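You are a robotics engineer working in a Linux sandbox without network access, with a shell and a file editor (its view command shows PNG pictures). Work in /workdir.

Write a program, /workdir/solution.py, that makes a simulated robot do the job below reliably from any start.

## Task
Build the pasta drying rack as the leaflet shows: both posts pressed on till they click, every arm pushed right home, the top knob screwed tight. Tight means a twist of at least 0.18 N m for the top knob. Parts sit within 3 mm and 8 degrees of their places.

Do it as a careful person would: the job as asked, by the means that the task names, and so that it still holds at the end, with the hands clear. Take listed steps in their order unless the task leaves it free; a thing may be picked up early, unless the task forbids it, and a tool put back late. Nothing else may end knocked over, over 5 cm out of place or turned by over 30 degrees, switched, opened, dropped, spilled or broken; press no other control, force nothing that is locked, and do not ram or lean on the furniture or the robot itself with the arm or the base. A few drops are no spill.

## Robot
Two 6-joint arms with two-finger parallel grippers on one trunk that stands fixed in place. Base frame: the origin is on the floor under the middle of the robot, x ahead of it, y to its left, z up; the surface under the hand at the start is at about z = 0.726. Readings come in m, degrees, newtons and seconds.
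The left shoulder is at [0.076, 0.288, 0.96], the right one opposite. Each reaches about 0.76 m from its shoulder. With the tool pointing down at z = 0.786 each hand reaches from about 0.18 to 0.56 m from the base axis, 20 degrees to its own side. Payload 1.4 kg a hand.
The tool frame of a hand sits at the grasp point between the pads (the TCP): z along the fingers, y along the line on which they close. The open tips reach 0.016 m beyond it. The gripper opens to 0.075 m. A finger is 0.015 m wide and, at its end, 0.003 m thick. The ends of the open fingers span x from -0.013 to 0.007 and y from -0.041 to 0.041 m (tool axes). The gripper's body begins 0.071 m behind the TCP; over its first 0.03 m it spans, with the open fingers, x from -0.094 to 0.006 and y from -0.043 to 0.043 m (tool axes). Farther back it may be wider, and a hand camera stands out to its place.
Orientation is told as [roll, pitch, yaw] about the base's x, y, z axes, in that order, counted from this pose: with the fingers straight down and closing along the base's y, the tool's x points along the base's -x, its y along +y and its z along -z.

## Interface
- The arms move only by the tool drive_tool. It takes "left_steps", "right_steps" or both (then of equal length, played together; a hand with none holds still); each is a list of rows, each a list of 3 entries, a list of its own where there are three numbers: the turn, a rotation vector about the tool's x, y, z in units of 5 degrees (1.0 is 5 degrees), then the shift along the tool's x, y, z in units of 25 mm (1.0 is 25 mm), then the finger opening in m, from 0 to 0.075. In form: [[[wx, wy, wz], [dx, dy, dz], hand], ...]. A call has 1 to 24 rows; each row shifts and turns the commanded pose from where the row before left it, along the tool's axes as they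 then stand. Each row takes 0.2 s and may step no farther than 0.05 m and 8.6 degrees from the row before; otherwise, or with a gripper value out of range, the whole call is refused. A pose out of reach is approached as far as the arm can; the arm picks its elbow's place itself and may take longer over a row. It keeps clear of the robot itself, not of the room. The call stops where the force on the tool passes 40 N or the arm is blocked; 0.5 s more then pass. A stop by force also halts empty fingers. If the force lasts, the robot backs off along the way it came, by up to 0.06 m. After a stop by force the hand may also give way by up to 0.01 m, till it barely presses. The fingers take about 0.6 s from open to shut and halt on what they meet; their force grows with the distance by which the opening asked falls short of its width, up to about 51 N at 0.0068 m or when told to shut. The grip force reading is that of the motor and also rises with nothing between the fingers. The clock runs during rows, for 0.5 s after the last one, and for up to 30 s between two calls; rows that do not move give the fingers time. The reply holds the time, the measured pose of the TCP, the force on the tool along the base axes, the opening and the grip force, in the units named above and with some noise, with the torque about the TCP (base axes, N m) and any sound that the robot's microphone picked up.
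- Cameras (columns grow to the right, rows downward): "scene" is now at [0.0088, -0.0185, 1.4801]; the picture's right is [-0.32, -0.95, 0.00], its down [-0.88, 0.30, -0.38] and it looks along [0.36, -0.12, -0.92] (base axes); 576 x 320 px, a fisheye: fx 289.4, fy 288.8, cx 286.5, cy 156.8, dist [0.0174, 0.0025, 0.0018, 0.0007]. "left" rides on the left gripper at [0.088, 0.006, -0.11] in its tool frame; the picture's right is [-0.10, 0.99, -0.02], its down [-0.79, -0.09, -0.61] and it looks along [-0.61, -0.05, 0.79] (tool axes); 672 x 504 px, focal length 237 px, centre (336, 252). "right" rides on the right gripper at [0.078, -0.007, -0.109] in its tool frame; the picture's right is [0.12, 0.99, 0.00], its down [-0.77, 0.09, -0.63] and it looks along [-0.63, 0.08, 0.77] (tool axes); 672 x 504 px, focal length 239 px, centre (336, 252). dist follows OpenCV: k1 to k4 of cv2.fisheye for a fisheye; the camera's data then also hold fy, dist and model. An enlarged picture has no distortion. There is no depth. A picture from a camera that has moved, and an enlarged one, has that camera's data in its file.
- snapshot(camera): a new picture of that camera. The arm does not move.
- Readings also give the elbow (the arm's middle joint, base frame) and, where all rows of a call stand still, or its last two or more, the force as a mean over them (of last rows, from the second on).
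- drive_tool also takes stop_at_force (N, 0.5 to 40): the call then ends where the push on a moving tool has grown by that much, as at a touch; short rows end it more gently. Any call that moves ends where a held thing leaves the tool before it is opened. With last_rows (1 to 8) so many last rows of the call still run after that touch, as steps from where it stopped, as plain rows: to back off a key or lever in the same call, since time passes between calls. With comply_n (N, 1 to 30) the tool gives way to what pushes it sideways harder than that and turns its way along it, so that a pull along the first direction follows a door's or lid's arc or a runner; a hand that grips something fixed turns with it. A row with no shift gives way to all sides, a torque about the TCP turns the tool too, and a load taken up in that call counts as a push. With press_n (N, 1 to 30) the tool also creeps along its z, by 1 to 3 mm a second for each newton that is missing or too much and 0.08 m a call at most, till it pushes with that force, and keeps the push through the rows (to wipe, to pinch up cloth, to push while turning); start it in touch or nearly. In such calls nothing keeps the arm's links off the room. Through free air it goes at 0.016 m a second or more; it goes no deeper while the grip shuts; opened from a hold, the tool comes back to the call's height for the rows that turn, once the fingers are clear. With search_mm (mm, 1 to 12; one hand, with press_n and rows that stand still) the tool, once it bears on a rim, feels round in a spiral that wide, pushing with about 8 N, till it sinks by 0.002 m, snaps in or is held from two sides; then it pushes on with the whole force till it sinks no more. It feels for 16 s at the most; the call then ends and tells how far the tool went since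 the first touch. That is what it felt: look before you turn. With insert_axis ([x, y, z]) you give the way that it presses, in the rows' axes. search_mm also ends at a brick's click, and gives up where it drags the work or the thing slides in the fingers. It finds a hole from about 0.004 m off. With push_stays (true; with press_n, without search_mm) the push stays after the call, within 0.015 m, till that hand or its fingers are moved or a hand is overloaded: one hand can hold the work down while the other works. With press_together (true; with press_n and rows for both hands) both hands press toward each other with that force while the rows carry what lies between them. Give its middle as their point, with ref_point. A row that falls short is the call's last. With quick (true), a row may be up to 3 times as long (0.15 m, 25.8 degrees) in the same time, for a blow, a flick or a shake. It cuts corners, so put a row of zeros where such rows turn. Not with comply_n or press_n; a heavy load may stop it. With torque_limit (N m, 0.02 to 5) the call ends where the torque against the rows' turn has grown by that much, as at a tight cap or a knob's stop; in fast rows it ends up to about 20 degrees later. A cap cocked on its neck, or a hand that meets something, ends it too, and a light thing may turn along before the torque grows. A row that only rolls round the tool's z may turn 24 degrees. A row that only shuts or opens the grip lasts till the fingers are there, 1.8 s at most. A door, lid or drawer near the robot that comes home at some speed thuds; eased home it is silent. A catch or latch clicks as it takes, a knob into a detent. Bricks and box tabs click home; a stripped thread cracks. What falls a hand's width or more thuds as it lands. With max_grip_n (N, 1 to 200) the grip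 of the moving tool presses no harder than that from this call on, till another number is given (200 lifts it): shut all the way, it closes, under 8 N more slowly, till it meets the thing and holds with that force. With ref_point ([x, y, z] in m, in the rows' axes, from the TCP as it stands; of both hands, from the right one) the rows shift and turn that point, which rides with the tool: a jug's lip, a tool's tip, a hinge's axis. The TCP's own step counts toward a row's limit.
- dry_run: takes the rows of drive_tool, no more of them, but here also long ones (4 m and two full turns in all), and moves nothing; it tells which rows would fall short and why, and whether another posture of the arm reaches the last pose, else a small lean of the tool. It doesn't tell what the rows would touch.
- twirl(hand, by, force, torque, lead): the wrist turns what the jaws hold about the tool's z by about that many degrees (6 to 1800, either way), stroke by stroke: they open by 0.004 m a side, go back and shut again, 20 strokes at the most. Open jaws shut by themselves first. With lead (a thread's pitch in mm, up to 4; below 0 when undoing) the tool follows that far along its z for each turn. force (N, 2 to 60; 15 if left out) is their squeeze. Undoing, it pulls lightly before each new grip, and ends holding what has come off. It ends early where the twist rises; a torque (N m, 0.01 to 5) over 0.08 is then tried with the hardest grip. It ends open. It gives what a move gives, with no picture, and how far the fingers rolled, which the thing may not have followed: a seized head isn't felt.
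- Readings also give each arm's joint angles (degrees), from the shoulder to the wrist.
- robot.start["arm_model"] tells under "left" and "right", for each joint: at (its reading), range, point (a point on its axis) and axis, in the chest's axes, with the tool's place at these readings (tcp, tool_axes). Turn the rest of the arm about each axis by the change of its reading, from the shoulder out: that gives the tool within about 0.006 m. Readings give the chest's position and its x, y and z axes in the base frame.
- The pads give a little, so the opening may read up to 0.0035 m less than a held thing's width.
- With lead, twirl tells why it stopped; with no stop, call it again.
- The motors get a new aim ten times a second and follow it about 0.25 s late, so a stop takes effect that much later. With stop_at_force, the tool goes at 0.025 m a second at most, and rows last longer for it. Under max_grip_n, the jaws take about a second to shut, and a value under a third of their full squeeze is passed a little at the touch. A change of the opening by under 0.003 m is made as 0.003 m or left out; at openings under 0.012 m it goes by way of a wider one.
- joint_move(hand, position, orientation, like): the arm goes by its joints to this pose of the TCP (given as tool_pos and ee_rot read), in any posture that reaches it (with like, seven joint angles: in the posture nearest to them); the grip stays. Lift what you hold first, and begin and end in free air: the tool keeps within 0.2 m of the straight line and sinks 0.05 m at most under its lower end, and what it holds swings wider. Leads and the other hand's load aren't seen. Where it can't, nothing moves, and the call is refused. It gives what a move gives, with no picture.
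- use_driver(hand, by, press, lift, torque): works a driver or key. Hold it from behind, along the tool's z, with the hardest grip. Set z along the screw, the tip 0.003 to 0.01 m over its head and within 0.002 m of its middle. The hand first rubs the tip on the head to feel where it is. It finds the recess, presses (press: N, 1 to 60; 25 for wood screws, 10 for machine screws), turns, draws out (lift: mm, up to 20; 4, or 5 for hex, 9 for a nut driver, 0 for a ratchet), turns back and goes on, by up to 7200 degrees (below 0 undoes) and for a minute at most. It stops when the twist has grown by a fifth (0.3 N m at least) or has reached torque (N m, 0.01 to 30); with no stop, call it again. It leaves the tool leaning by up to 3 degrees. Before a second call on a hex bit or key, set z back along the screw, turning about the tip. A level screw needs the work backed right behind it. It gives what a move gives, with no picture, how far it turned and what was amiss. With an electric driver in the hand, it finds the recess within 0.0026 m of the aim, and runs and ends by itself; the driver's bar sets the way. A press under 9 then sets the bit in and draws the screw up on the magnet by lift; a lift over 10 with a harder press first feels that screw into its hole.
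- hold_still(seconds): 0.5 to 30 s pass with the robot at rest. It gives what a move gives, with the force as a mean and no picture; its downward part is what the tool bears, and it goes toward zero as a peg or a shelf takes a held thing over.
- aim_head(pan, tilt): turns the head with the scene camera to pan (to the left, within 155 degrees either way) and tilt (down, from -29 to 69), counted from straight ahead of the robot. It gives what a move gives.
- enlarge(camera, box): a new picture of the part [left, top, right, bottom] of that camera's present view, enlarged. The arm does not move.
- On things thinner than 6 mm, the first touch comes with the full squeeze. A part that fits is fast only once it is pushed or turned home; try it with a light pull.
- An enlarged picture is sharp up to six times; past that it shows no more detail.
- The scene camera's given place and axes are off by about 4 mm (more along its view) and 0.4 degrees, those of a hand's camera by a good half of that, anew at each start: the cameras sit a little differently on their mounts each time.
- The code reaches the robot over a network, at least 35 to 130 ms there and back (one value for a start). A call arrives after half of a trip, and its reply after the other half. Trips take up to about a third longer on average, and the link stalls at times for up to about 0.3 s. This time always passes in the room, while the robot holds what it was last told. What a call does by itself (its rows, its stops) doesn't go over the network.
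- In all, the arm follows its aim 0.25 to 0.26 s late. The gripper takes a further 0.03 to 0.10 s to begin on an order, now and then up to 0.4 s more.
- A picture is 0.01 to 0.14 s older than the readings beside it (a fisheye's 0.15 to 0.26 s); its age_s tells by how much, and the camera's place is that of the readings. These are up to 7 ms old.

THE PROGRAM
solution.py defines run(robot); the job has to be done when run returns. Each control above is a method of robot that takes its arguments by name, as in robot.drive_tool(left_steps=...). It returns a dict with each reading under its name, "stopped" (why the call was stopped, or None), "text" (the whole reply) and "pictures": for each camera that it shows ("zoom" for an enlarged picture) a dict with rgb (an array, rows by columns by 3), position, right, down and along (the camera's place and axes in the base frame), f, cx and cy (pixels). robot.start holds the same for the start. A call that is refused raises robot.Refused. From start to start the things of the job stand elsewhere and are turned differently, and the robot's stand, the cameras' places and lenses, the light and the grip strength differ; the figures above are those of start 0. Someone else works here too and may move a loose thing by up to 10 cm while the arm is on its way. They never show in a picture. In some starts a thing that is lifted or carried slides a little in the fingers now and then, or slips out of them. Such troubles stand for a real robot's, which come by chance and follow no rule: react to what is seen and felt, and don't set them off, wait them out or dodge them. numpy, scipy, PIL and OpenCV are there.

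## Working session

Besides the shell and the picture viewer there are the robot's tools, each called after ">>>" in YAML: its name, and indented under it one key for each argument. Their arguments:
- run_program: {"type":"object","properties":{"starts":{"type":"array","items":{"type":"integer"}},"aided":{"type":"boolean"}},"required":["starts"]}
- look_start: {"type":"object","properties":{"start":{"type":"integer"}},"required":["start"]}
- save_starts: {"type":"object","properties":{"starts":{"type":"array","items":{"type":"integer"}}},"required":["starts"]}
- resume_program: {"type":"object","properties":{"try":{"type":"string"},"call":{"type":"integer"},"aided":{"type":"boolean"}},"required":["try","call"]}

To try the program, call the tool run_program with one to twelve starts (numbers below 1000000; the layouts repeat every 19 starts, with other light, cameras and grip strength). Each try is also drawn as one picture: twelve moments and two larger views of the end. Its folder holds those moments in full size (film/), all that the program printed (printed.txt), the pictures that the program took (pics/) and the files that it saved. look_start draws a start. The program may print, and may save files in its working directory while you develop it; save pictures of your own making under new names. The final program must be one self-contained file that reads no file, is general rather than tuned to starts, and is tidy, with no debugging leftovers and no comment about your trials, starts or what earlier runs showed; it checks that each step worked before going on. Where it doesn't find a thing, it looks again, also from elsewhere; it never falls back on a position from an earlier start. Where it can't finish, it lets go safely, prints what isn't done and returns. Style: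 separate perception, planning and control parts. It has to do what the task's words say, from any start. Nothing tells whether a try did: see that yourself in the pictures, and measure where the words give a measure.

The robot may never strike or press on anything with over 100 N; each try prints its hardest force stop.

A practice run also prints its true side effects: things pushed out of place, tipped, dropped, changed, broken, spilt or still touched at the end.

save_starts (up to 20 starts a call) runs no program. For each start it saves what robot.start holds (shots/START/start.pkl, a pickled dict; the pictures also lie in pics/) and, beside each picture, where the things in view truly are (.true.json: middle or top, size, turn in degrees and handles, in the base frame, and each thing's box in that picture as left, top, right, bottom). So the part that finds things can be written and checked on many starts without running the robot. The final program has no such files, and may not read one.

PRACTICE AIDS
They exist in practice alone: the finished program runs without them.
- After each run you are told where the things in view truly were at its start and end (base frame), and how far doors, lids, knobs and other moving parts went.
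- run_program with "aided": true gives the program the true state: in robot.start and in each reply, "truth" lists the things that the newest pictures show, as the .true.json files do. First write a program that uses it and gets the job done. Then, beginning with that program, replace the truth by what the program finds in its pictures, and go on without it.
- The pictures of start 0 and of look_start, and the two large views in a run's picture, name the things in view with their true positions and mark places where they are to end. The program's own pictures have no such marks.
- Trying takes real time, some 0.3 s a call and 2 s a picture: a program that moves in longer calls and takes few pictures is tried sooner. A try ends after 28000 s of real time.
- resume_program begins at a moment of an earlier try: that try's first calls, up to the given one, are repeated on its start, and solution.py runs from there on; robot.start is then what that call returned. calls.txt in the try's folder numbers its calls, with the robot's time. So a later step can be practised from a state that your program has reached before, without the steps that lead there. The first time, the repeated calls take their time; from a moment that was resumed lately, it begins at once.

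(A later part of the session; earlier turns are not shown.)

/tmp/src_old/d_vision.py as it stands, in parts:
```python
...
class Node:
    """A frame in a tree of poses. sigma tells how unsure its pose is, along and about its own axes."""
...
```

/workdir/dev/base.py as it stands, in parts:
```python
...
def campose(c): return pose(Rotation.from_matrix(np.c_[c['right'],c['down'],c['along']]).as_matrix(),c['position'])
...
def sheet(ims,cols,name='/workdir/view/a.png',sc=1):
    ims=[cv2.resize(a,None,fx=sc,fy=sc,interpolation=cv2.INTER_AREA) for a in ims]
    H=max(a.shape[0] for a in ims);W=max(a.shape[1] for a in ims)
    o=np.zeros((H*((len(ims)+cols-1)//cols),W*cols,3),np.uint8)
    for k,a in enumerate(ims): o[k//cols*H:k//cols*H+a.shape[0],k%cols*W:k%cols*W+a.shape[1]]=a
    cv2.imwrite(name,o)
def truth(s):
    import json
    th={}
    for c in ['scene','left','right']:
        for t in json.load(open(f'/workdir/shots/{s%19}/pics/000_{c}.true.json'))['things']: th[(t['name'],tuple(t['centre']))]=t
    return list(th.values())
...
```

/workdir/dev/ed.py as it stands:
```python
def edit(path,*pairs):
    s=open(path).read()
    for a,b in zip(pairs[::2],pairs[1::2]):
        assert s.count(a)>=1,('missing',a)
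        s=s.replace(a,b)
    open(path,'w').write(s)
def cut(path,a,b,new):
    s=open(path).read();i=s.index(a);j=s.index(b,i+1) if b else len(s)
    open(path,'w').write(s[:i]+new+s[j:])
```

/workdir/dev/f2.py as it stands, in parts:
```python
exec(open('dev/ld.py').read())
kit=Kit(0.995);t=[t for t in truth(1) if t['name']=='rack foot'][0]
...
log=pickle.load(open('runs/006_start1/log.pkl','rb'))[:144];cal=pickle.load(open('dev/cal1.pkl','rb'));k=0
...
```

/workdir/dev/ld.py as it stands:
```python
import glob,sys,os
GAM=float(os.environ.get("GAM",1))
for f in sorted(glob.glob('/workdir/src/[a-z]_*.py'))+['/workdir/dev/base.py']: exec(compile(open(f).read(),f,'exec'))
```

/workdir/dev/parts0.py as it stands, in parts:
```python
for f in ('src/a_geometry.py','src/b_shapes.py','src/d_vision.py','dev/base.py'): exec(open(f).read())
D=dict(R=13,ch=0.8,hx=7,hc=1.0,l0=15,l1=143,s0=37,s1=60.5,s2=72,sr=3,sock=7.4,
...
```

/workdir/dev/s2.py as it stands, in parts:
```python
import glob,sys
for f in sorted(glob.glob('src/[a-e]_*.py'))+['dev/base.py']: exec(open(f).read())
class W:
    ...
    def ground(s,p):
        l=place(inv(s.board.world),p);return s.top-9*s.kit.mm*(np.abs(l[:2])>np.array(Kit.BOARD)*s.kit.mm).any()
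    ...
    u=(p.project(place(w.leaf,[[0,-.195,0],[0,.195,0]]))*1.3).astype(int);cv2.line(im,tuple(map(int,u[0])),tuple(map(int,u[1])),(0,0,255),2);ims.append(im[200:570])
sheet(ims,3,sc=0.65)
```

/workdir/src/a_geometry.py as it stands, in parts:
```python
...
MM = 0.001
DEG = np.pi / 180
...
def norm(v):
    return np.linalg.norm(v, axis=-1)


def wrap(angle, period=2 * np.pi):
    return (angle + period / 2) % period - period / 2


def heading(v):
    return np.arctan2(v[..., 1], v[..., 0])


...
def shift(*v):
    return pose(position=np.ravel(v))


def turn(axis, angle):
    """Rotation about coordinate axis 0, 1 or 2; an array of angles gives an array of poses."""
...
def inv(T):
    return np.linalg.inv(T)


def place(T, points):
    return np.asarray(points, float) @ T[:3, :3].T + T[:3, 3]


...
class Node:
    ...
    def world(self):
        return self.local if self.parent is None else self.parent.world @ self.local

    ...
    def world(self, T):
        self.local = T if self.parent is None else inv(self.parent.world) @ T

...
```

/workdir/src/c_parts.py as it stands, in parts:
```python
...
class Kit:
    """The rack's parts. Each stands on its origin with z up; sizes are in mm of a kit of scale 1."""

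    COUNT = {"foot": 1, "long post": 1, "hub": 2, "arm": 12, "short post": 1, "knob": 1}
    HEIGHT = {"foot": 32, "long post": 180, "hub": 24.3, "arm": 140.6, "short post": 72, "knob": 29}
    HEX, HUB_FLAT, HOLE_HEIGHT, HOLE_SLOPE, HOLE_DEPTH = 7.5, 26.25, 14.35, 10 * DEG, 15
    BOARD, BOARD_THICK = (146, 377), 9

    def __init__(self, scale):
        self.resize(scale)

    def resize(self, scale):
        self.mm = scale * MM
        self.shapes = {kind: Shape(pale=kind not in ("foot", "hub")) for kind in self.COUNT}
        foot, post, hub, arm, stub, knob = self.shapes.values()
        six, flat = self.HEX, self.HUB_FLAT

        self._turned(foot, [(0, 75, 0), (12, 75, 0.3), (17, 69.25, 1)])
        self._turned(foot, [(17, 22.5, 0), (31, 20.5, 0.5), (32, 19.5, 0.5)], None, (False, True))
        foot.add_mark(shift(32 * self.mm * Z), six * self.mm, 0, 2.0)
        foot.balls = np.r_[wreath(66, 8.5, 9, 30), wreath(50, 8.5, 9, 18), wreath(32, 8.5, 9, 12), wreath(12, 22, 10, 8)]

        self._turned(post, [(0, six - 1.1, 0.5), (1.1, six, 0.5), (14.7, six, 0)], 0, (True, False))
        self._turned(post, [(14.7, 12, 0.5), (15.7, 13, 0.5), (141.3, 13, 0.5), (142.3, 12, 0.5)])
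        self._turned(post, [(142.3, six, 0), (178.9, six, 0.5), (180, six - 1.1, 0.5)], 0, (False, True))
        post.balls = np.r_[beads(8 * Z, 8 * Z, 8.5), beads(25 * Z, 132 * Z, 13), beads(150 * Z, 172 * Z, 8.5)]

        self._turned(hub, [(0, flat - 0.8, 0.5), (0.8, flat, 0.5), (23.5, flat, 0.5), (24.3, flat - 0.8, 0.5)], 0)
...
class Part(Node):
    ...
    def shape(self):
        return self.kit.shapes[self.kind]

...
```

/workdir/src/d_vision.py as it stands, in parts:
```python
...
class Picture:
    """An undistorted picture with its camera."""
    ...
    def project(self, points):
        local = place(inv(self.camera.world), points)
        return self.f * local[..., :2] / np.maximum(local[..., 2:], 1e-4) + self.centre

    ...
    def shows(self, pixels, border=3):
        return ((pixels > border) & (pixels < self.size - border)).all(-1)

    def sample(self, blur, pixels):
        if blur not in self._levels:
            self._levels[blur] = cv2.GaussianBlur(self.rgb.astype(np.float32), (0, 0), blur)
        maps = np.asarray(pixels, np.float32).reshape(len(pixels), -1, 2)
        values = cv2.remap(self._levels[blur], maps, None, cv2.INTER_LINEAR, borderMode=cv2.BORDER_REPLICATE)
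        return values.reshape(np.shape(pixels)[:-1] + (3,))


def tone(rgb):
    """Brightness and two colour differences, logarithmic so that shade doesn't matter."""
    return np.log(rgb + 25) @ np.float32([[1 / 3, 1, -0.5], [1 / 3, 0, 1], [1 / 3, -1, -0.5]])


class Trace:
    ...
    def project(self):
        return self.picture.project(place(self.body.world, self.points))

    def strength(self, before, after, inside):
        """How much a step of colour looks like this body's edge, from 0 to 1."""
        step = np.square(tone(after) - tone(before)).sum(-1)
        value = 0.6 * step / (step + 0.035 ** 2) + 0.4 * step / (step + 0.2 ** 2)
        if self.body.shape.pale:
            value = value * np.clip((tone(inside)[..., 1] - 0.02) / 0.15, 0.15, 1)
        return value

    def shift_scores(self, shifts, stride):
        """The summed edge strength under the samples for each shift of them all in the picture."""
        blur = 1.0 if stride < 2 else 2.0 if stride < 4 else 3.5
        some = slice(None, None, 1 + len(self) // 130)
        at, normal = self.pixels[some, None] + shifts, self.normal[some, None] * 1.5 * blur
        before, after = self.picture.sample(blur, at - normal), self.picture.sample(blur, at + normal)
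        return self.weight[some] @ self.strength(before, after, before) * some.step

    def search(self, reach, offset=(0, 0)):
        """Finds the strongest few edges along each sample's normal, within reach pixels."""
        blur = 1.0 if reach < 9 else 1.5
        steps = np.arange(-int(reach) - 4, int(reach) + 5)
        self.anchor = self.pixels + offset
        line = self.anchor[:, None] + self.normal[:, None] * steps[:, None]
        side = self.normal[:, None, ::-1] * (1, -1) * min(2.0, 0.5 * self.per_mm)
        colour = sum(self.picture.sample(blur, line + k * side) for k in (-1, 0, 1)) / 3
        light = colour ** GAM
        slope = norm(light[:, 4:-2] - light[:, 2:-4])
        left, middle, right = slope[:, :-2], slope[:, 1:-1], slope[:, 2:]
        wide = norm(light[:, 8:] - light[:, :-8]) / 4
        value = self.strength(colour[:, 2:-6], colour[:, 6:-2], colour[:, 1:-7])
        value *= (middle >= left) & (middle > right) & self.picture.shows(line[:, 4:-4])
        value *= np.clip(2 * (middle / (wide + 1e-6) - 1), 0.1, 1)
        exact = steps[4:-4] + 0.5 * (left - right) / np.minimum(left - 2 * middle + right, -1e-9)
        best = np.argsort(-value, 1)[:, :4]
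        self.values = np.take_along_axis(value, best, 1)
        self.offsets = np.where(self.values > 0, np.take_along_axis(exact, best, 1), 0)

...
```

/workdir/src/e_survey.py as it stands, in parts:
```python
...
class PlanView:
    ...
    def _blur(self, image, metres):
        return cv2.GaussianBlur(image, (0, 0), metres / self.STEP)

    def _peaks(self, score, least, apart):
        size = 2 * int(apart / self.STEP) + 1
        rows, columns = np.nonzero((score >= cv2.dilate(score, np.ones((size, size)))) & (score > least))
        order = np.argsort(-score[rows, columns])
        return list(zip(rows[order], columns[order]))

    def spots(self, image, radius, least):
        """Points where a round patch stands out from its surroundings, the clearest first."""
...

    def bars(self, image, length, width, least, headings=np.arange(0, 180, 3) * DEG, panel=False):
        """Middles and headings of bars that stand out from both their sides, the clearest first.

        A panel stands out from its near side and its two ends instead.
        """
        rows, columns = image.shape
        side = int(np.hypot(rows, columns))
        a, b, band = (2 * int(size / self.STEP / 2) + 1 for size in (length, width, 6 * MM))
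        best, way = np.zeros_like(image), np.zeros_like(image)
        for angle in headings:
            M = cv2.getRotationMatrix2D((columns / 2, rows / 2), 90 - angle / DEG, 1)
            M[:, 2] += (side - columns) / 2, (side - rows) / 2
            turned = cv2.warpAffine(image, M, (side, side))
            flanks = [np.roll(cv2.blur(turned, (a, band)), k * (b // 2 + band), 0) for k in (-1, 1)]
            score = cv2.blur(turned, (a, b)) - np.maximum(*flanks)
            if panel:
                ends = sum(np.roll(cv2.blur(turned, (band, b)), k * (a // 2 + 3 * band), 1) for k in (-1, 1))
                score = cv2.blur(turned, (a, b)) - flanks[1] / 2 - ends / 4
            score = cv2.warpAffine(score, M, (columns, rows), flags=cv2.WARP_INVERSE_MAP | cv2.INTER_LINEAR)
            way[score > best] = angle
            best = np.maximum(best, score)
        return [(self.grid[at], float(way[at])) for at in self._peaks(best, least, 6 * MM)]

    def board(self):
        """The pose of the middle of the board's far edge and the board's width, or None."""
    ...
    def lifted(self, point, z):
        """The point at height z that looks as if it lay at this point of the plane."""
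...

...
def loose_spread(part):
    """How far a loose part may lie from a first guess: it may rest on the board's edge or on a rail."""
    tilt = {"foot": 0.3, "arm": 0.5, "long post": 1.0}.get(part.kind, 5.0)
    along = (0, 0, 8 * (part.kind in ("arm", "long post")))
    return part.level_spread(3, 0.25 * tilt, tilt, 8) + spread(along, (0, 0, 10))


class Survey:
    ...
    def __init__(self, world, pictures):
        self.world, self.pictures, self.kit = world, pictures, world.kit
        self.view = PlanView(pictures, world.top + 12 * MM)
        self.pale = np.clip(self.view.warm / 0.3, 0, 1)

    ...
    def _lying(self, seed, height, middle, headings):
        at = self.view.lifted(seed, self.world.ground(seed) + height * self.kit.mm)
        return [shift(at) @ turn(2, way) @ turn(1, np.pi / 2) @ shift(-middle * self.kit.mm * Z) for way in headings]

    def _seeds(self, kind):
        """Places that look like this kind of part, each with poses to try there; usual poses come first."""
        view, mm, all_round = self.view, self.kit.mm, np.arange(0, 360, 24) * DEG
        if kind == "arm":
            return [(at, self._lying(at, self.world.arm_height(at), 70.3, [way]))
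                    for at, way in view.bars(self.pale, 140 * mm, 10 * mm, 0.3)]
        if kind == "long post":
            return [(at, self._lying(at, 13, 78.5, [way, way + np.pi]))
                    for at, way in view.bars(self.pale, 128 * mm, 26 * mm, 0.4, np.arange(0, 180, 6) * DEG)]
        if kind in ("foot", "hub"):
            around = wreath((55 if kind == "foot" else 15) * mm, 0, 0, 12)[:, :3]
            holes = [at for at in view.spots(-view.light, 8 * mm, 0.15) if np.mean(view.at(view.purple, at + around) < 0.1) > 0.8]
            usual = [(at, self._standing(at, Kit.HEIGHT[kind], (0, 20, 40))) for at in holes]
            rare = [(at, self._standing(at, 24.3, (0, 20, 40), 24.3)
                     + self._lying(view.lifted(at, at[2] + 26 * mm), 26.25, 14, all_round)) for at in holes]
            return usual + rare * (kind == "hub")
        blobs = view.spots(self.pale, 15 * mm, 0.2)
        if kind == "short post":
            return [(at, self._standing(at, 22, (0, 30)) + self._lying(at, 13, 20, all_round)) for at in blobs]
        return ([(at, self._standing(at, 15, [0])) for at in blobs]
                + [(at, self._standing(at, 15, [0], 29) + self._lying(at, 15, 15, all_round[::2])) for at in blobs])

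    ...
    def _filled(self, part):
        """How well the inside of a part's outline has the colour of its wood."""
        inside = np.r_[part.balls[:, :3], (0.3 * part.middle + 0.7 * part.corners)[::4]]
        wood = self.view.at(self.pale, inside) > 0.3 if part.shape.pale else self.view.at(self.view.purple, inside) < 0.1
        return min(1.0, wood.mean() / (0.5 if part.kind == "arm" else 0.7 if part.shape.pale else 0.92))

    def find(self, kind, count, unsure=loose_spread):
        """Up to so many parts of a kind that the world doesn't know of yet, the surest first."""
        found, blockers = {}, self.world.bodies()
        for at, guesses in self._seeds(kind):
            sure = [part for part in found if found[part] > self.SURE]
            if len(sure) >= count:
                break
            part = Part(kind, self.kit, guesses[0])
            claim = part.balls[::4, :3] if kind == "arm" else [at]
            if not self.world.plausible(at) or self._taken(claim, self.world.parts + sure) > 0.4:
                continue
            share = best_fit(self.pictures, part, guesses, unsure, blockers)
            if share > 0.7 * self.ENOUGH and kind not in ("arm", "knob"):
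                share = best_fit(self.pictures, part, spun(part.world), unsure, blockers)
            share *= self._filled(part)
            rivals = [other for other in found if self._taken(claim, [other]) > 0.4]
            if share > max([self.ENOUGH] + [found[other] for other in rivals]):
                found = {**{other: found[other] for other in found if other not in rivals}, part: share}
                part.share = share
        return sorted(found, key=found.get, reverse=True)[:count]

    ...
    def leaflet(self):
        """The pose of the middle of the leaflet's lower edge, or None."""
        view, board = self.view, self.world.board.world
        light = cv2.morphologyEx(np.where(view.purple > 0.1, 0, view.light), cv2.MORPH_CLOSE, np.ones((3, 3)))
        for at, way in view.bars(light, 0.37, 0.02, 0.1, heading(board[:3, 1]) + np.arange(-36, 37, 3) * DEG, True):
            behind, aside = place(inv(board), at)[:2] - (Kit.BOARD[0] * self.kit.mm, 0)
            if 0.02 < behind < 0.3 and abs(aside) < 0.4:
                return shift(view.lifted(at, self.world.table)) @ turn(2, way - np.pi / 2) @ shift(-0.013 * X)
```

```bash
cd /workdir && python - <<'EOF'
exec(open('dev/ed.py').read())
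edit('src/d_vision.py','light = colour ** GAM\n        slope = norm(light[:, 4:-2] - light[:, 2:-4])','slope = norm(colour[:, 4:-2] - colour[:, 2:-4])','wide = norm(light[:, 8:] - light[:, :-8]) / 4','wide = norm(colour[:, 8:] - colour[:, :-8]) / 4')
edit('src/c_parts.py','[(0, 75, 0), (12, 75, 0.3), (17, 69.25, 1)]','[(0.4, 75, 0), (11.1, 75, 0.3), (16, 67.85, 1)]','[(17, 22.5, 0), (31, 20.5, 0.5), (32, 19.5, 0.5)]','[(16, 22.2, 0), (31.3, 20.6, 0.5), (31.9, 19.9, 0.5)]','shift(32 * self.mm * Z)','shift(31.9 * self.mm * Z)','"foot": 32,','"foot": 31.9,','(146, 377)','(148.5, 383.5)','3, 16))','3, 16))' ) if 0 else None
edit('src/c_parts.py','[(0, 75, 0), (12, 75, 0.3), (17, 69.25, 1)]','[(0.4, 75, 0), (11.1, 75, 0.3), (16, 67.85, 1)]','[(17, 22.5, 0), (31, 20.5, 0.5), (32, 19.5, 0.5)]','[(16, 22.2, 0), (31.3, 20.6, 0.5), (31.9, 19.9, 0.5)]','shift(32 * self.mm * Z)','shift(31.9 * self.mm * Z)','"foot": 32,','"foot": 31.9,','(146, 377)','(148.5, 383.5)')
edit('src/b_shapes.py','3, 16))','4, 30))')
edit('dev/ld.py','import glob,sys,os\nGAM=float(os.environ.get("GAM",1))','import glob,sys,os\nos.environ["OPENBLAS_NUM_THREADS"]="1"')
edit('dev/s2.py','import glob,sys','import glob,sys,os;os.environ["OPENBLAS_NUM_THREADS"]="1"')
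EOF
python dev/s2.py 0 2 3 4 5 6 7 8 9 10 11 12 13 14 15 16 17 18 19 20 21 | cut -c1-190
```

```text
0 s0.991 b0.96 4.0 foot 0.93 long  0.91 arm 0.72 0.70 hub 0.82 0.78 knob 0.85 short 0.81 4s [('hub', 9), ('hub', 0), ('knob', 2), ('short post', 91)]
2 s0.990 b0.97 4.1 foot 0.92 long  0.92 arm 0.75 0.64 hub 0.84 0.82 knob 0.82 short 0.80 4s [('hub', 0), ('hub', 0), ('knob', 4), ('short post', 88)]
3 s1.054 b0.92 3.9 foot 0.92 long  0.92 arm 0.89 0.79 hub 0.90 0.80 knob 0.90 short 0.78 4s [('hub', 13), ('hub', 0), ('knob', 3), ('short post', 89)]
4 s1.009 b0.93 1.3 foot 0.88 long  0.93 arm 0.86 0.85 hub 0.92 0.84 knob 0.89 short 0.73 4s [('hub', 0), ('hub', 0), ('knob', 0), ('short post', 0)]
5 s0.980 b0.96 5.5 foot 0.92 long  0.93 arm 0.83 0.80 hub 0.88 0.64 knob 0.95 short 0.80 17s [('hub', 0), ('hub', 87), ('knob', 3), ('short post', 89)]
6 s1.039 b0.98 5.0 foot 0.91 long  0.92 arm 0.87 0.75 hub 0.90 0.89 knob 0.89 short 0.73 4s [('hub', 11), ('hub', 10), ('knob', 4), ('short post', 0)]
7 s1.035 b0.95 3.4 foot 0.90 long  0.90 arm 0.77 0.74 hub 0.83 knob 0.88 short 0.78 17s [('hub', 2), ('knob', 7), ('short post', 91)]
8 s0.985 b0.98 2.9 foot 0.86 long  0.94 arm 0.94 0.93 hub 0.88 knob 0.93 short 0.77 13s [('hub', 0), ('knob', 4), ('short post', 92)]
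9 s1.045 b0.93 5.1 foot 0.91 long  0.91 arm 0.79 0.76 hub 0.89 0.85 knob 0.91 short  10s [('hub', 1), ('hub', 0), ('knob', 1)]
10 s1.008 b0.95 2.2 foot 0.92 long  0.93 arm 0.87 0.79 hub 0.80 0.80 knob 0.90 short 0.72 4s [('hub', 0), ('hub', 0), ('knob', 1), ('short post', 87)]
11 s1.040 b0.96 5.0 foot 0.92 long  0.91 arm 0.83 0.77 hub 0.90 0.87 knob 0.92 short 0.84 4s [('hub', 0), ('hub', 11), ('knob', 2), ('short post', 88)]
12 s1.050 b0.94 4.2 foot 0.89 long  0.94 arm 0.76 0.73 hub 0.90 0.86 knob 0.86 short 0.81 5s [('hub', 0), ('hub', 10), ('knob', 2), ('short post', 85)]
13 s1.010 b0.97 4.8 foot 0.86 long  0.77 arm 0.75 0.70 hub 0.86 0.80 knob 0.87 short 0.65 9s [('hub', 10), ('hub', 11), ('knob', 2), ('short post', 1)]
14 s1.022 b0.97 5.9 foot 0.92 long  0.89 arm 0.81 0.73 hub 0.90 0.83 knob 0.87 short 0.85 5s [('hub', 0), ('hub', 2), ('knob', 1), ('short post', 82)]
15 s1.040 b0.89 3.7 foot 0.93 long  0.97 arm 0.87 0.76 hub 0.88 0.87 knob 0.90 short 0.82 5s [('hub', 0), ('hub', 0), ('knob', 3), ('short post', 87)]
16 s1.044 b0.88 3.8 foot 0.88 long  0.91 arm 0.76 0.72 hub 0.90 0.88 knob 0.96 short 0.75 5s [('hub', 0), ('hub', 10), ('knob', 9), ('short post', 88)]
17 s0.996 b0.96 6.0 foot 0.89 long  0.92 arm 0.73 0.70 hub 0.80 0.77 knob 0.85 short 0.72 7s [('hub', 0), ('hub', 0), ('knob', 0), ('short post', 1)]
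18 s1.041 b0.96 3.2 foot 0.93 long  0.93 arm 0.84 0.75 hub 0.90 0.81 knob 0.90 short 0.79 5s [('hub', 0), ('hub', 0), ('knob', 2), ('short post', 91)]
19 s0.978 b0.96 3.3 foot 0.93 long  0.90 arm 0.83 0.81 hub 0.87 0.84 knob 0.87 short 0.82 4s [('hub', 9), ('hub', 1), ('knob', 1), ('short post', 90)]
20 s1.007 b0.95 7.3 foot 0.94 long  0.93 arm 0.84 0.78 hub 0.90 0.88 knob 0.88 short 0.85 4s [('hub', 0), ('hub', 9), ('knob', 1), ('short post', 85)]
21 s1.002 b0.96 4.8 foot 0.92 long  0.93 arm 0.90 0.88 hub 0.87 0.86 knob 0.86 short 0.81 5s [('hub', 0), ('hub', 0), ('knob', 2), ('short post', 88)]
```

```bash
cd /workdir && python - <<'EOF'
exec(open('dev/ed.py').read())
cut('src/d_vision.py','        colour = sum(self','        best = np.argsort','''        rgb = sum(self.picture.sample(blur, line + k * side) for k in (-1, 0, 1)) / 3
        colour = tone(rgb)
        slope, wide = norm(colour[:, 4:-2] - colour[:, 2:-4]), norm(colour[:, 8:] - colour[:, :-8]) / 4
        value = self.strength(colour[:, 2:-6], colour[:, 6:-2], colour[:, 1:-7])
        value *= (slope[:, 1:-1] >= slope[:, :-2]) & (slope[:, 1:-1] > slope[:, 2:]) & self.picture.shows(line[:, 4:-4])
        value *= np.clip(2 * (slope[:, 1:-1] / (wide + 1e-6) - 1), 0.1, 1)
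        step = rgb[:, 6:-2] - rgb[:, 2:-6]
        bulge = rgb[:, 3:-5] + rgb[:, 4:-4] + rgb[:, 5:-3] - 1.5 * (rgb[:, 6:-2] + rgb[:, 2:-6])
        exact = steps[4:-4] - np.clip(1.5 * (bulge * step).sum(-1) / (np.square(step).sum(-1) + 1e-6), -1.2, 1.2)
''')
edit('src/d_vision.py','np.square(tone(after) - tone(before))','np.square(after - before)','tone(inside)[','inside[','before, after = self.picture.sample(blur, at - normal), self.picture.sample(blur, at + normal)','before, after = (tone(self.picture.sample(blur, at + k * normal)) for k in (-1, 1))')
edit('src/c_parts.py','(148.5, 383.5)','(149.3, 385.7)')
EOF
python dev/f3.py; python dev/s2.py 0 5 7 8 9 13 | cut -c1-190; python - <<'EOF'
exec(open('dev/ld.py').read())
ims=[]
for s in (5,7,8,9,13):
    L=pickle.load(open(glob.glob(f'runs/00[78]_start{s}/log.pkl')[0],'rb'));ps=[Picture(c,Node(campose(c))) for c in L[2:]]
    for c in [t['centre'] for t in truth(s) if 'hub' in t['name']] if s<9 else [[.565,.33,.75]] if s==9 else [[.6,.245,.75]]:
        p=max(ps,key=lambda p:np.minimum(p.project(c),p.size-p.project(c)).min());u=p.project(c);ims.append((255*(cv2.resize(cv2.getRectSubPix(p.rgb,(140,140),tuple(u)),(380,380),interpolation=cv2.INTER_CUBIC)[:,:,::-1]/255)**.7).astype(np.uint8))
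sheet(ims,4)
EOF
```

```text
support [0.74 0.73 0.72 0.76 0.77 0.77 0.83 0.7  0.74 0.76 0.81 0.67 0.75 0.8 ]
{'z0': '0.37+-0.17', 'z1': '10.94+-0.14', 'z2': '15.85+-0.10', 'r2': '67.95+-0.05', 'b0': '21.39+-0.27', 'b1': '20.59+-0.08', 'b2': '20.40+-0.10', 'z3': '31.89+-0.14', 'six': '7.42+-0.06'}
support [0.94 0.87 0.88 0.97 0.89 0.89 0.92 0.85 0.94 0.88 0.95 0.88 0.87 0.68 0.75 0.62 0.83 0.72 0.56 0.77 0.96 0.74 0.74 0.71 0.77 0.76 0.82 0.93]
{'r': '5.44+-0.03'}
0 s0.991 b0.96 0.3 foot 0.93 long  0.91 arm 0.96 0.96 hub 0.78 0.77 knob 0.86 short 0.78 4s [('hub', 9), ('hub', 0), ('knob', 5), ('short post', 91)]
5 s0.982 b0.96 -0.2 foot 0.94 long  0.93 arm 0.99 0.99 hub 0.89 0.62 knob 0.93 short 0.81 17s [('hub', 0), ('hub', 107), ('knob', 2), ('short post', 89)]
7 s1.036 b0.95 -0.9 foot 0.86 long  0.90 arm 0.94 0.93 hub 0.88 0.76 knob 0.89 short 0.78 18s [('hub', 0), ('hub', 0), ('knob', 5), ('short post', 90)]
8 s0.983 b0.99 0.0 foot 0.84 long  0.93 arm 0.98 0.97 hub 0.89 knob 0.98 short 0.77 13s [('hub', 0), ('knob', 5), ('short post', 92)]
9 s1.044 b0.93 1.1 foot 0.92 long  0.90 arm 0.98 0.97 hub 0.90 0.87 knob 0.94 short  8s [('hub', 0), ('hub', 0), ('knob', 2)]
13 s1.009 b0.98 0.8 foot 0.85 long  0.76 arm 0.97 0.97 hub 0.89 0.79 knob 0.87 short 0.70 10s [('hub', 10), ('hub', 11), ('knob', 3), ('short post', 1)]
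```

View /workdir/view/a.png

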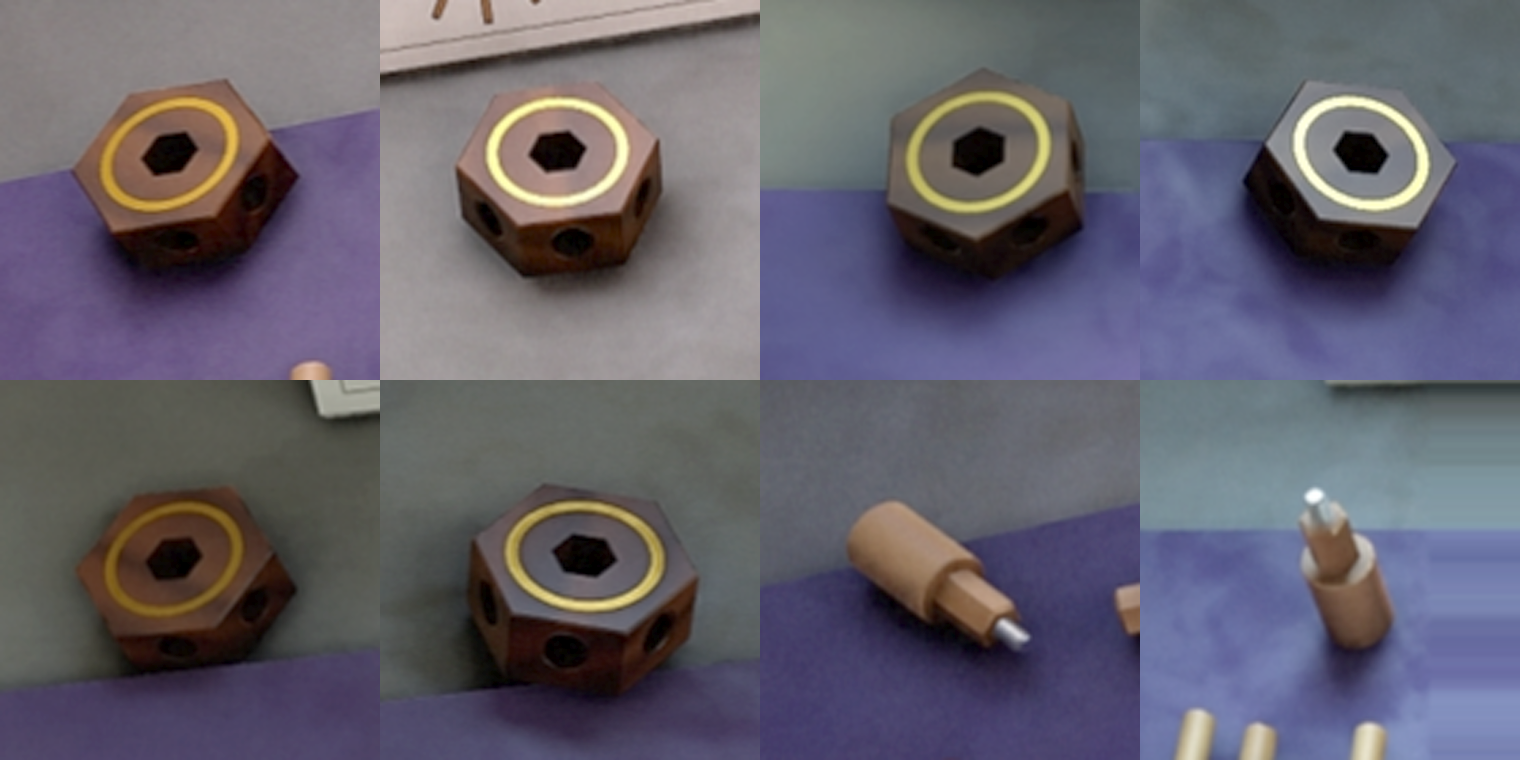

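```bash
cd /workdir && sed 's/            rivals = /            print(kind,at[:2],len(guesses),round(share,2),round(self._filled(part),2)) if kind in ("hub","short post") and share>0.4 else 0\n            rivals = /' src/e_survey.py > /tmp/e.py && sed "s#\['dev/base.py'\]#['dev/base.py','/tmp/e.py']#" dev/s2.py > /tmp/s2.py && python /tmp/s2.py 5 8 9 | cut -c1-100
```

```text
hub [0.48 0.47] 3 0.89 1.0
hub [ 0.302 -0.274] 3 0.4 1.0
hub [ 0.268 -0.278] 3 0.4 1.0
hub [0.652 0.068] 18 0.48 1.0
hub [0.668 0.05 ] 18 0.44 1.0
hub [ 0.364 -0.402] 18 0.62 1.0
hub [ 0.342 -0.316] 18 0.46 1.0
hub [ 0.244 -0.254] 18 0.47 1.0
hub [0.23  0.148] 18 0.41 1.0
hub [ 0.302 -0.274] 18 0.49 1.0
hub [ 0.288 -0.082] 18 0.41 1.0
hub [ 0.268 -0.278] 18 0.55 1.0
hub [0.2   0.178] 18 0.45 1.0
hub [0.198 0.076] 18 0.6 1.0
short post [0.492 0.316] 17 0.81 1.0
5 s0.982 b0.96 -0.2 foot 0.94 long  0.93 arm 0.99 0.99 hub 0.89 0.62 knob 0.93 short 0.81 17s [('hub
hub [0.49 0.37] 3 0.89 1.0
hub [0.576 0.04 ] 18 0.41 1.0
short post [0.424 0.212] 17 0.77 1.0
8 s0.983 b0.99 0.0 foot 0.84 long  0.93 arm 0.98 0.97 hub 0.89 knob 0.98 short 0.77 14s [('hub', 0),
hub [ 0.702 -0.21 ] 3 0.9 1.0
hub [0.486 0.536] 3 0.87 1.0
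short post [0.58  0.354] 17 0.45 0.74
short post [0.198 0.242] 17 0.46 1.0
9 s1.044 b0.93 1.1 foot 0.92 long  0.90 arm 0.98 0.97 hub 0.90 0.87 knob 0.94 short  8s [('hub', 0),
```

```bash
cd /workdir && python - <<'EOF'
exec(open('dev/ed.py').read())
edit('src/e_survey.py','    def bars(','''    def holes(self, radius):
        """Points that are darker than a whole ring round them, the clearest first."""
        size = round(radius / self.STEP)
        ring = cv2.circle(np.zeros((2 * size + 1,) * 2, np.uint8), (size, size), size, 1)
        return [self.grid[at] for at in self._peaks(cv2.erode(self.light, ring) - self._blur(self.light, 2.5 * MM), 0.1, radius)]

    def bars(''','view.spots(-view.light, 8 * mm, 0.15)','view.holes(11 * mm)',
'''        at = self.view.lifted(seed, self.world.ground(seed) + height * self.kit.mm)
        return [shift(at) @ turn(2, way) @ turn(1, np.pi / 2) @ shift(-middle * self.kit.mm * Z) for way in headings]
''','''        """Poses of a lying part that shows the seed so far along its axis; across the board's edge it slants."""
        poses = []
        for way in headings:
            back, front = (self.world.ground(seed + k * middle * MM * turn(2, way)[:3, 0]) for k in (-1, 1))
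            at = self.view.lifted(seed, (back + front) / 2 + height * self.kit.mm)
            slant = np.arctan2(front - back, 2 * middle * MM)
            if abs(slant) < 5 * DEG:
                at, slant = self.view.lifted(seed, self.world.ground(seed) + height * self.kit.mm), 0
            poses.append(shift(at) @ turn(2, way) @ turn(1, np.pi / 2 - slant) @ shift(-middle * self.kit.mm * Z))
        return poses
''')
EOF
(python dev/s2.py 0 2 3 4 5 6 7 8 9 10 > /tmp/o1 & python dev/s2.py 11 12 13 14 15 16 17 18 19 20 21 > /tmp/o2; wait); cat /tmp/o1 /tmp/o2 | tr -d "(),'" | cut -c1-160
```

```text
0 s0.991 b0.96 0.3 foot 0.93 long  0.91 arm 0.96 0.96 hub 0.78 0.77 knob 0.86 short 0.78 4s [hub 9 hub 0 knob 5 short post 91]
2 s0.989 b0.97 0.2 foot 0.92 long  0.90 arm 0.95 0.90 hub 0.86 0.85 knob 0.93 short 0.87 5s [hub 0 hub 0 knob 4 short post 88]
3 s1.054 b0.92 -0.5 foot 0.92 long  0.91 arm 0.96 0.95 hub 0.88 0.82 knob 0.92 short 0.78 4s [hub 13 hub 0 knob 5 short post 89]
4 s1.007 b0.94 -1.2 foot 0.87 long  0.92 arm 0.93 0.92 hub 0.92 0.84 knob 0.91 short 0.74 4s [hub 0 hub 0 knob 2 short post 0]
5 s0.982 b0.96 -0.2 foot 0.94 long  0.93 arm 0.99 0.99 hub 0.89 knob 0.93 short 0.81 6s [hub 0 knob 2 short post 89]
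6 s1.048 b0.97 -5.3 foot 0.89 long  0.93 arm 0.92 0.89 hub 0.91 0.88 knob 0.92 short 0.75 4s [hub 11 hub 11 knob 5 short post 0]
7 s1.036 b0.95 -0.9 foot 0.86 long  0.90 arm 0.94 0.93 hub 0.88 0.76 knob 0.89 short 0.78 6s [hub 0 hub 0 knob 5 short post 90]
8 s0.983 b0.99 0.0 foot 0.84 long  0.93 arm 0.98 0.97 hub 0.89 knob 0.98 short 0.77 5s [hub 0 knob 5 short post 92]
9 s1.044 b0.93 1.1 foot 0.92 long  0.90 arm 0.98 0.97 hub 0.90 0.87 knob 0.94 short  8s [hub 0 hub 0 knob 2]
10 s1.007 b0.96 -1.4 foot 0.90 long  0.93 arm 0.98 0.97 hub 0.81 0.80 knob 0.88 short 0.72 4s [hub 0 hub 0 knob 2 short post 86]
11 s1.039 b0.97 0.9 foot 0.91 long  0.91 arm 0.95 0.95 hub 0.89 0.89 knob 0.85 short 0.83 5s [hub 0 hub 11 knob 3 short post 89]
12 s1.050 b0.95 0.4 foot 0.88 long  0.93 arm 0.96 0.95 hub 0.92 0.88 knob 0.87 short 0.77 5s [hub 0 hub 10 knob 2 short post 85]
13 s1.009 b0.98 0.8 foot 0.85 long  0.76 arm 0.97 0.97 hub 0.89 0.79 knob 0.87 short 0.70 10s [hub 10 hub 11 knob 3 short post 1]
14 s1.022 b0.97 1.9 foot 0.92 long  0.90 arm 0.95 0.95 hub 0.93 0.89 knob 0.87 short 0.77 5s [hub 0 hub 1 knob 2 short post 85]
15 s1.039 b0.88 0.2 foot 0.94 long  0.97 arm 0.97 0.95 hub 0.92 0.87 knob 0.90 short 0.82 5s [hub 0 hub 0 knob 2 short post 87]
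16 s1.047 b0.94 -1.7 foot 0.87 long  0.91 arm 0.95 0.93 hub 0.93 0.88 knob 0.91 short 0.76 5s [hub 0 hub 10 knob 4 short post 89]
17 s0.995 b0.97 2.1 foot 0.91 long  0.91 arm 0.96 0.95 hub 0.84 0.78 knob 0.90 short 0.73 7s [hub 0 hub 0 knob 0 short post 1]
18 s1.041 b0.96 -0.8 foot 0.93 long  0.94 arm 0.98 0.97 hub 0.90 0.80 knob 0.86 short 0.76 5s [hub 0 hub 0 knob 3 short post 101]
19 s0.980 b0.96 -1.9 foot 0.93 long  0.90 arm 0.96 0.96 hub 0.90 0.88 knob 0.91 short 0.82 4s [hub 9 hub 0 knob 1 short post 90]
20 s1.008 b0.96 2.0 foot 0.94 long  0.93 arm 0.97 0.96 hub 0.92 0.86 knob 0.89 short 0.83 4s [hub 0 hub 9 knob 5 short post 90]
21 s1.002 b0.97 0.7 foot 0.91 long  0.91 arm 0.98 0.97 hub 0.90 0.89 knob 0.84 short 0.87 4s [hub 0 hub 0 knob 3 short post 89]
```

```bash
cd /workdir && python dev/s2.py 5 8 9 13 18 6 >/dev/null
```

```text
(no output)
```

View /workdir/view/a.png

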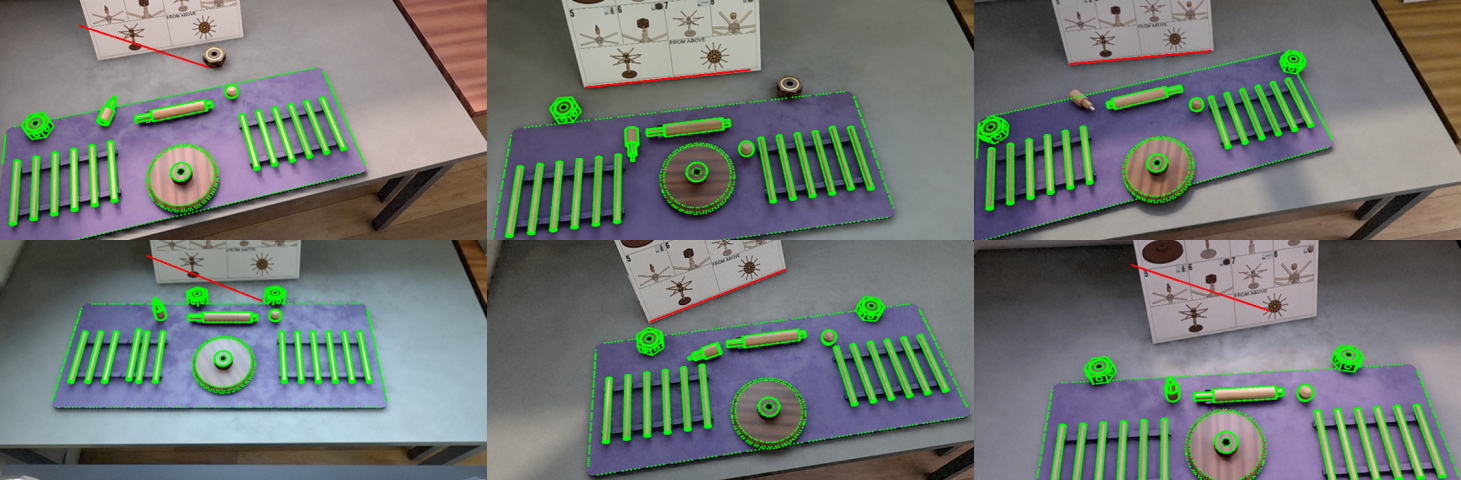

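```bash
cd /workdir && python - <<'EOF'
exec(open('dev/ed.py').read())
cut('src/e_survey.py','        poses = []\n        for way in headings','    def _seeds','''        poses = []
        for way in headings:
            back, front = (self.world.ground(seed + k * (20 + middle) * MM * turn(2, way)[:3, 0]) for k in (-1, 1))
            rests = {(self.world.ground(seed), 0), ((back + front) / 2, np.arctan2(front - back, 2 * middle * MM))}
            for ground, slant in rests:
                at = self.view.lifted(seed, ground + height * self.kit.mm)
                poses.append(shift(at) @ turn(2, way) @ turn(1, np.pi / 2 - slant) @ shift(-middle * self.kit.mm * Z))
        return poses

''')
cut('src/e_survey.py','        light = cv2.morph',None,'''        behind = place(inv(board), view.grid)[..., 0] - Kit.BOARD[0] * self.kit.mm
        edges = cv2.Canny(np.uint8(np.clip(128 + 100 * view.light, 0, 255)), 15, 30) * (behind > 0.012) * (behind < 0.35)
        lines = cv2.HoughLinesP(cv2.dilate(edges, np.ones((2, 1))), 1, DEG / 4, 100, minLineLength=130, maxLineGap=5)
        poses = []
        for u0, v0, u1, v1 in [] if lines is None else lines[:, 0]:
            a, b = (view.lifted(view.grid[cell], self.world.table) for cell in ((v0, u0), (v1, u1)))
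            way = wrap(heading(b - a) - np.pi / 2, np.pi)
            if norm(b - a) < 0.46 and abs(way - heading(board[:3, 0])) < 45 * DEG:
                poses.append(shift((a + b) / 2) @ turn(2, way))
        return min(poses, key=lambda T: (T[:3, 3] - board[:3, 3]) @ T[:3, 0], default=None)


''')
cut('src/e_survey.py','            if panel:','            score = cv2.warpAffine(score','')
edit('src/e_survey.py',', panel=False','','''the clearest first.

        A panel stands out from its near side and its two ends instead.
        """''','the clearest first."""','around) < 0.1)','around) < 0.22)','inside) < 0.1','inside) < 0.22')
edit('dev/s2.py',"sheet(ims,3,sc=0.65)","sheet(ims,3,sc=0.65,name=os.environ.get('O','view/a.png'))")
EOF
(O=view/b.png python dev/s2.py 0 2 3 4 5 6 7 8 9 10 13 18 > /tmp/o1 & python dev/s2.py 11 12 14 15 16 17 19 20 21 > /tmp/o2; wait); cat /tmp/o1 /tmp/o2 | tr -d "(),'" | cut -c1-160 | grep -E '^(5|8|9|13|18|7) '
```

```text
5 s0.982 b0.96 -0.2 foot 0.94 long  0.93 arm 0.99 0.99 hub 0.92 0.89 knob 0.93 short 0.81 4s [hub 0 hub 0 knob 2 short post 89]
7 s1.036 b0.95 -0.9 foot 0.86 long  0.90 arm 0.94 0.93 hub 0.88 0.87 knob 0.89 short 0.78 4s [hub 0 hub 0 knob 5 short post 90]
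8 s0.983 b0.99 0.0 foot 0.84 long  0.93 arm 0.98 0.97 hub 0.89 0.89 knob 0.98 short 0.77 4s [hub 0 hub 10 knob 5 short post 92]
9 s1.044 b0.93 1.1 foot 0.92 long  0.90 arm 0.98 0.97 hub 0.90 0.87 knob 0.94 short  9s [hub 0 hub 0 knob 2]
13 s1.009 b0.98 0.8 foot 0.88 long  0.76 arm 0.97 0.97 hub 0.89 0.79 knob 0.87 short 0.70 10s [hub 10 hub 11 knob 3 short post 1]
18 s1.041 b0.96 -0.8 foot 0.93 long  0.94 arm 0.98 0.97 hub 0.90 0.80 knob 0.86 short 0.76 4s [hub 0 hub 0 knob 3 short post 101]
```

View /workdir/view/b.png

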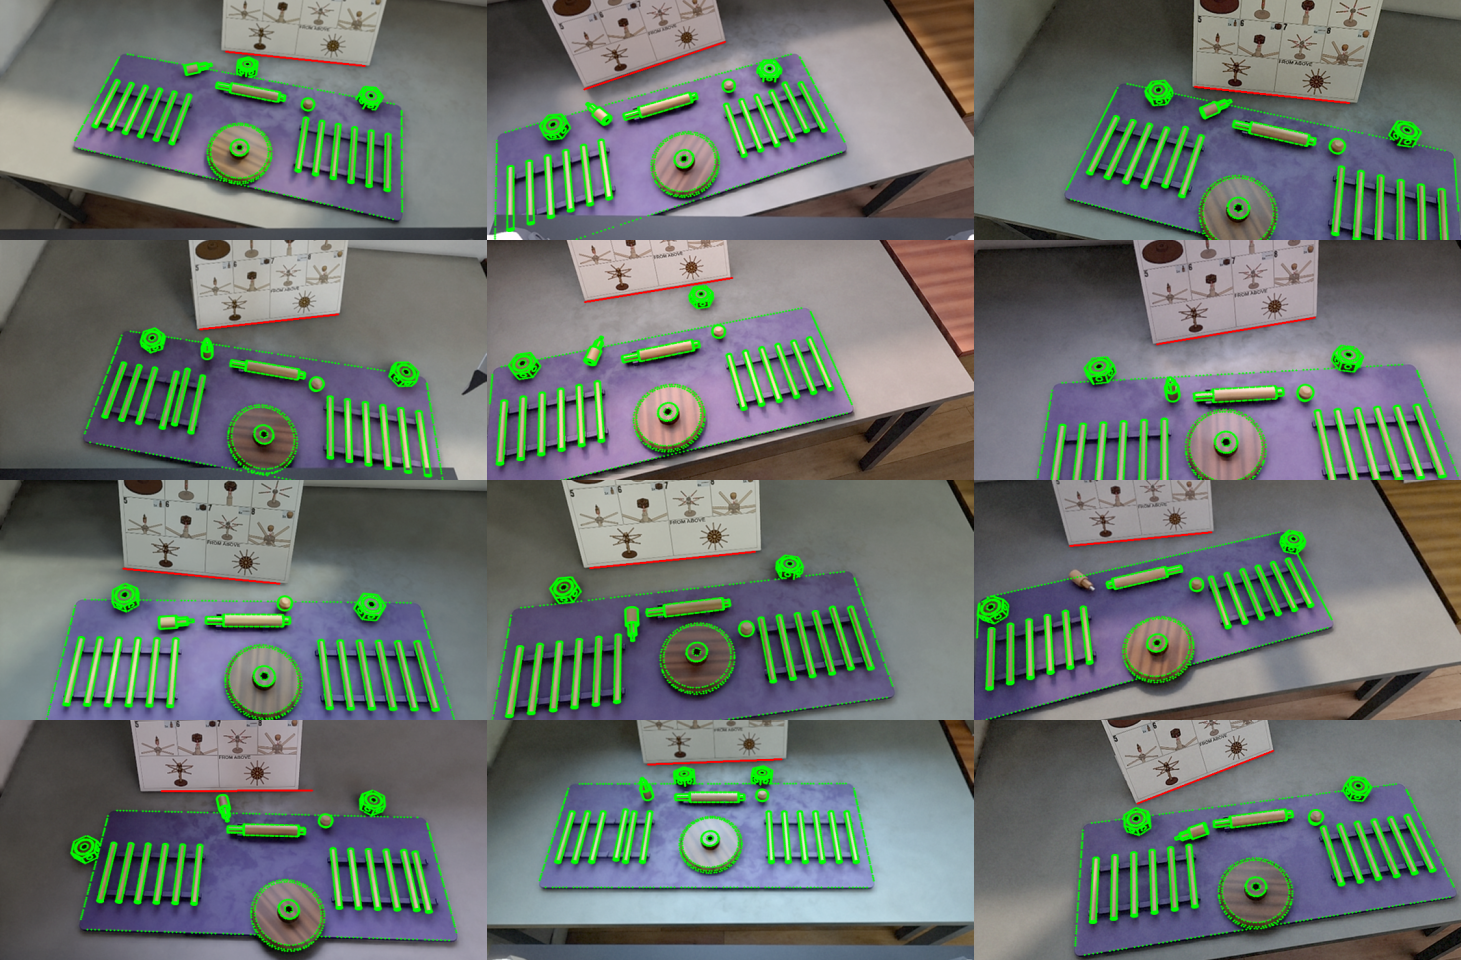

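```bash
cd /workdir && python - <<'EOF'
exec(open('dev/ed.py').read())
edit('src/e_survey.py','np.clip(self.view.warm / 0.3, 0, 1)','np.clip(cv2.morphologyEx(self.view.warm, cv2.MORPH_TOPHAT, np.ones((31, 31))) / 0.35 - 0.25, 0, 1)','maxLineGap=5','maxLineGap=16',
'8 * (part.kind in ("arm", "long post")))','8 * (part.shape.pale and abs(part.world[2, 2]) < 0.5))')
EOF
(O=view/b.png python dev/s2.py 0 2 3 4 5 6 7 8 9 10 13 18 > /tmp/o1 & python dev/s2.py 11 12 14 15 16 17 19 10 9 > /tmp/o2; wait); cat /tmp/o1 /tmp/o2 | tr -d "(),'" | cut -c1-160
```

```text
0 s0.991 b0.96 0.3 foot 0.93 long   arm 0.96 0.96 hub 0.78 0.77 knob 0.87 short 0.78 7s [hub 9 hub 0 knob 5 short post 91]
2 s0.989 b0.97 0.2 foot 0.92 long  0.90 arm 0.90 0.64 hub 0.86 0.85 knob 0.93 short 0.87 4s [hub 0 hub 0 knob 4 short post 88]
3 s1.054 b0.92 -0.5 foot 0.92 long   arm 0.96 0.95 hub 0.88 0.82 knob 0.92 short 0.78 8s [hub 13 hub 0 knob 6 short post 89]
4 s1.007 b0.94 -1.2 foot 0.87 long  0.92 arm 0.93 0.92 hub 0.92 0.84 knob 0.92 short 0.75 5s [hub 0 hub 0 knob 2 short post 0]
5 s0.982 b0.96 -0.2 foot 0.94 long  0.93 arm 0.99 0.99 hub 0.92 0.89 knob 0.93 short 0.81 8s [hub 0 hub 0 knob 2 short post 89]
6 s1.048 b0.97 -5.3 foot 0.89 long  0.93 arm 0.93 0.88 hub 0.91 0.88 knob 0.92 short 0.75 4s [hub 11 hub 11 knob 5 short post 0]
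7 s1.036 b0.95 -0.9 foot 0.86 long  0.91 arm 0.94 0.93 hub 0.88 0.87 knob 0.89 short 0.78 7s [hub 0 hub 0 knob 5 short post 90]
8 s0.983 b0.99 0.0 foot 0.84 long  0.94 arm 0.98 0.97 hub 0.89 0.89 knob 0.98 short 0.76 5s [hub 0 hub 10 knob 5 short post 92]
9 s1.044 b0.93 1.1 foot 0.92 long   arm 0.98 0.97 hub 0.90 0.87 knob 0.93 short 0.73 14s [hub 0 hub 0 knob 2 short post 93]
10 s1.007 b0.96 -1.4 foot 0.90 long   arm 0.98 0.97 hub 0.81 0.80 knob 0.87 short 0.72 8s [hub 0 hub 0 knob 2 short post 86]
13 s1.009 b0.98 0.8 foot 0.88 long   arm 0.97 0.97 hub 0.89 0.79 knob 0.87 short 0.70 13s [hub 10 hub 11 knob 3 short post 1]
18 s1.041 b0.96 -0.8 foot 0.93 long   arm 0.98 0.97 hub 0.90 0.80 knob 0.87 short 0.76 10s [hub 0 hub 0 knob 2 short post 91]
11 s1.039 b0.97 0.9 foot 0.91 long   arm 0.95 0.95 hub 0.89 0.89 knob 0.85 short 0.82 6s [hub 0 hub 11 knob 2 short post 89]
12 s1.050 b0.95 0.4 foot 0.88 long  0.93 arm 0.96 0.95 hub 0.92 0.88 knob 0.86 short 0.77 7s [hub 0 hub 10 knob 2 short post 86]
14 s1.022 b0.97 1.9 foot 0.92 long   arm 0.95 0.95 hub 0.93 0.89 knob 0.87 short 0.77 11s [hub 0 hub 1 knob 2 short post 85]
15 s1.039 b0.88 0.2 foot 0.94 long  0.96 arm 0.97 0.95 hub 0.92 0.87 knob 0.90 short 0.81 6s [hub 0 hub 0 knob 2 short post 89]
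16 s1.047 b0.94 -1.7 foot 0.87 long  0.91 arm 0.95 0.93 hub 0.95 0.88 knob 0.91 short 0.76 8s [hub 0 hub 10 knob 4 short post 89]
17 s0.995 b0.97 2.1 foot 0.91 long  0.91 arm 0.97 0.95 hub 0.84 0.78 knob 0.90 short 0.73 8s [hub 0 hub 0 knob 0 short post 1]
19 s0.980 b0.96 -1.9 foot 0.93 long  0.90 arm 0.96 0.96 hub 0.90 0.88 knob 0.90 short 0.82 7s [hub 9 hub 0 knob 1 short post 90]
10 s1.007 b0.96 -1.4 foot 0.90 long   arm 0.98 0.97 hub 0.81 0.80 knob 0.87 short 0.72 8s [hub 0 hub 0 knob 2 short post 86]
9 s1.044 b0.93 1.1 foot 0.92 long   arm 0.98 0.97 hub 0.90 0.87 knob 0.93 short 0.73 14s [hub 0 hub 0 knob 2 short post 93]
```

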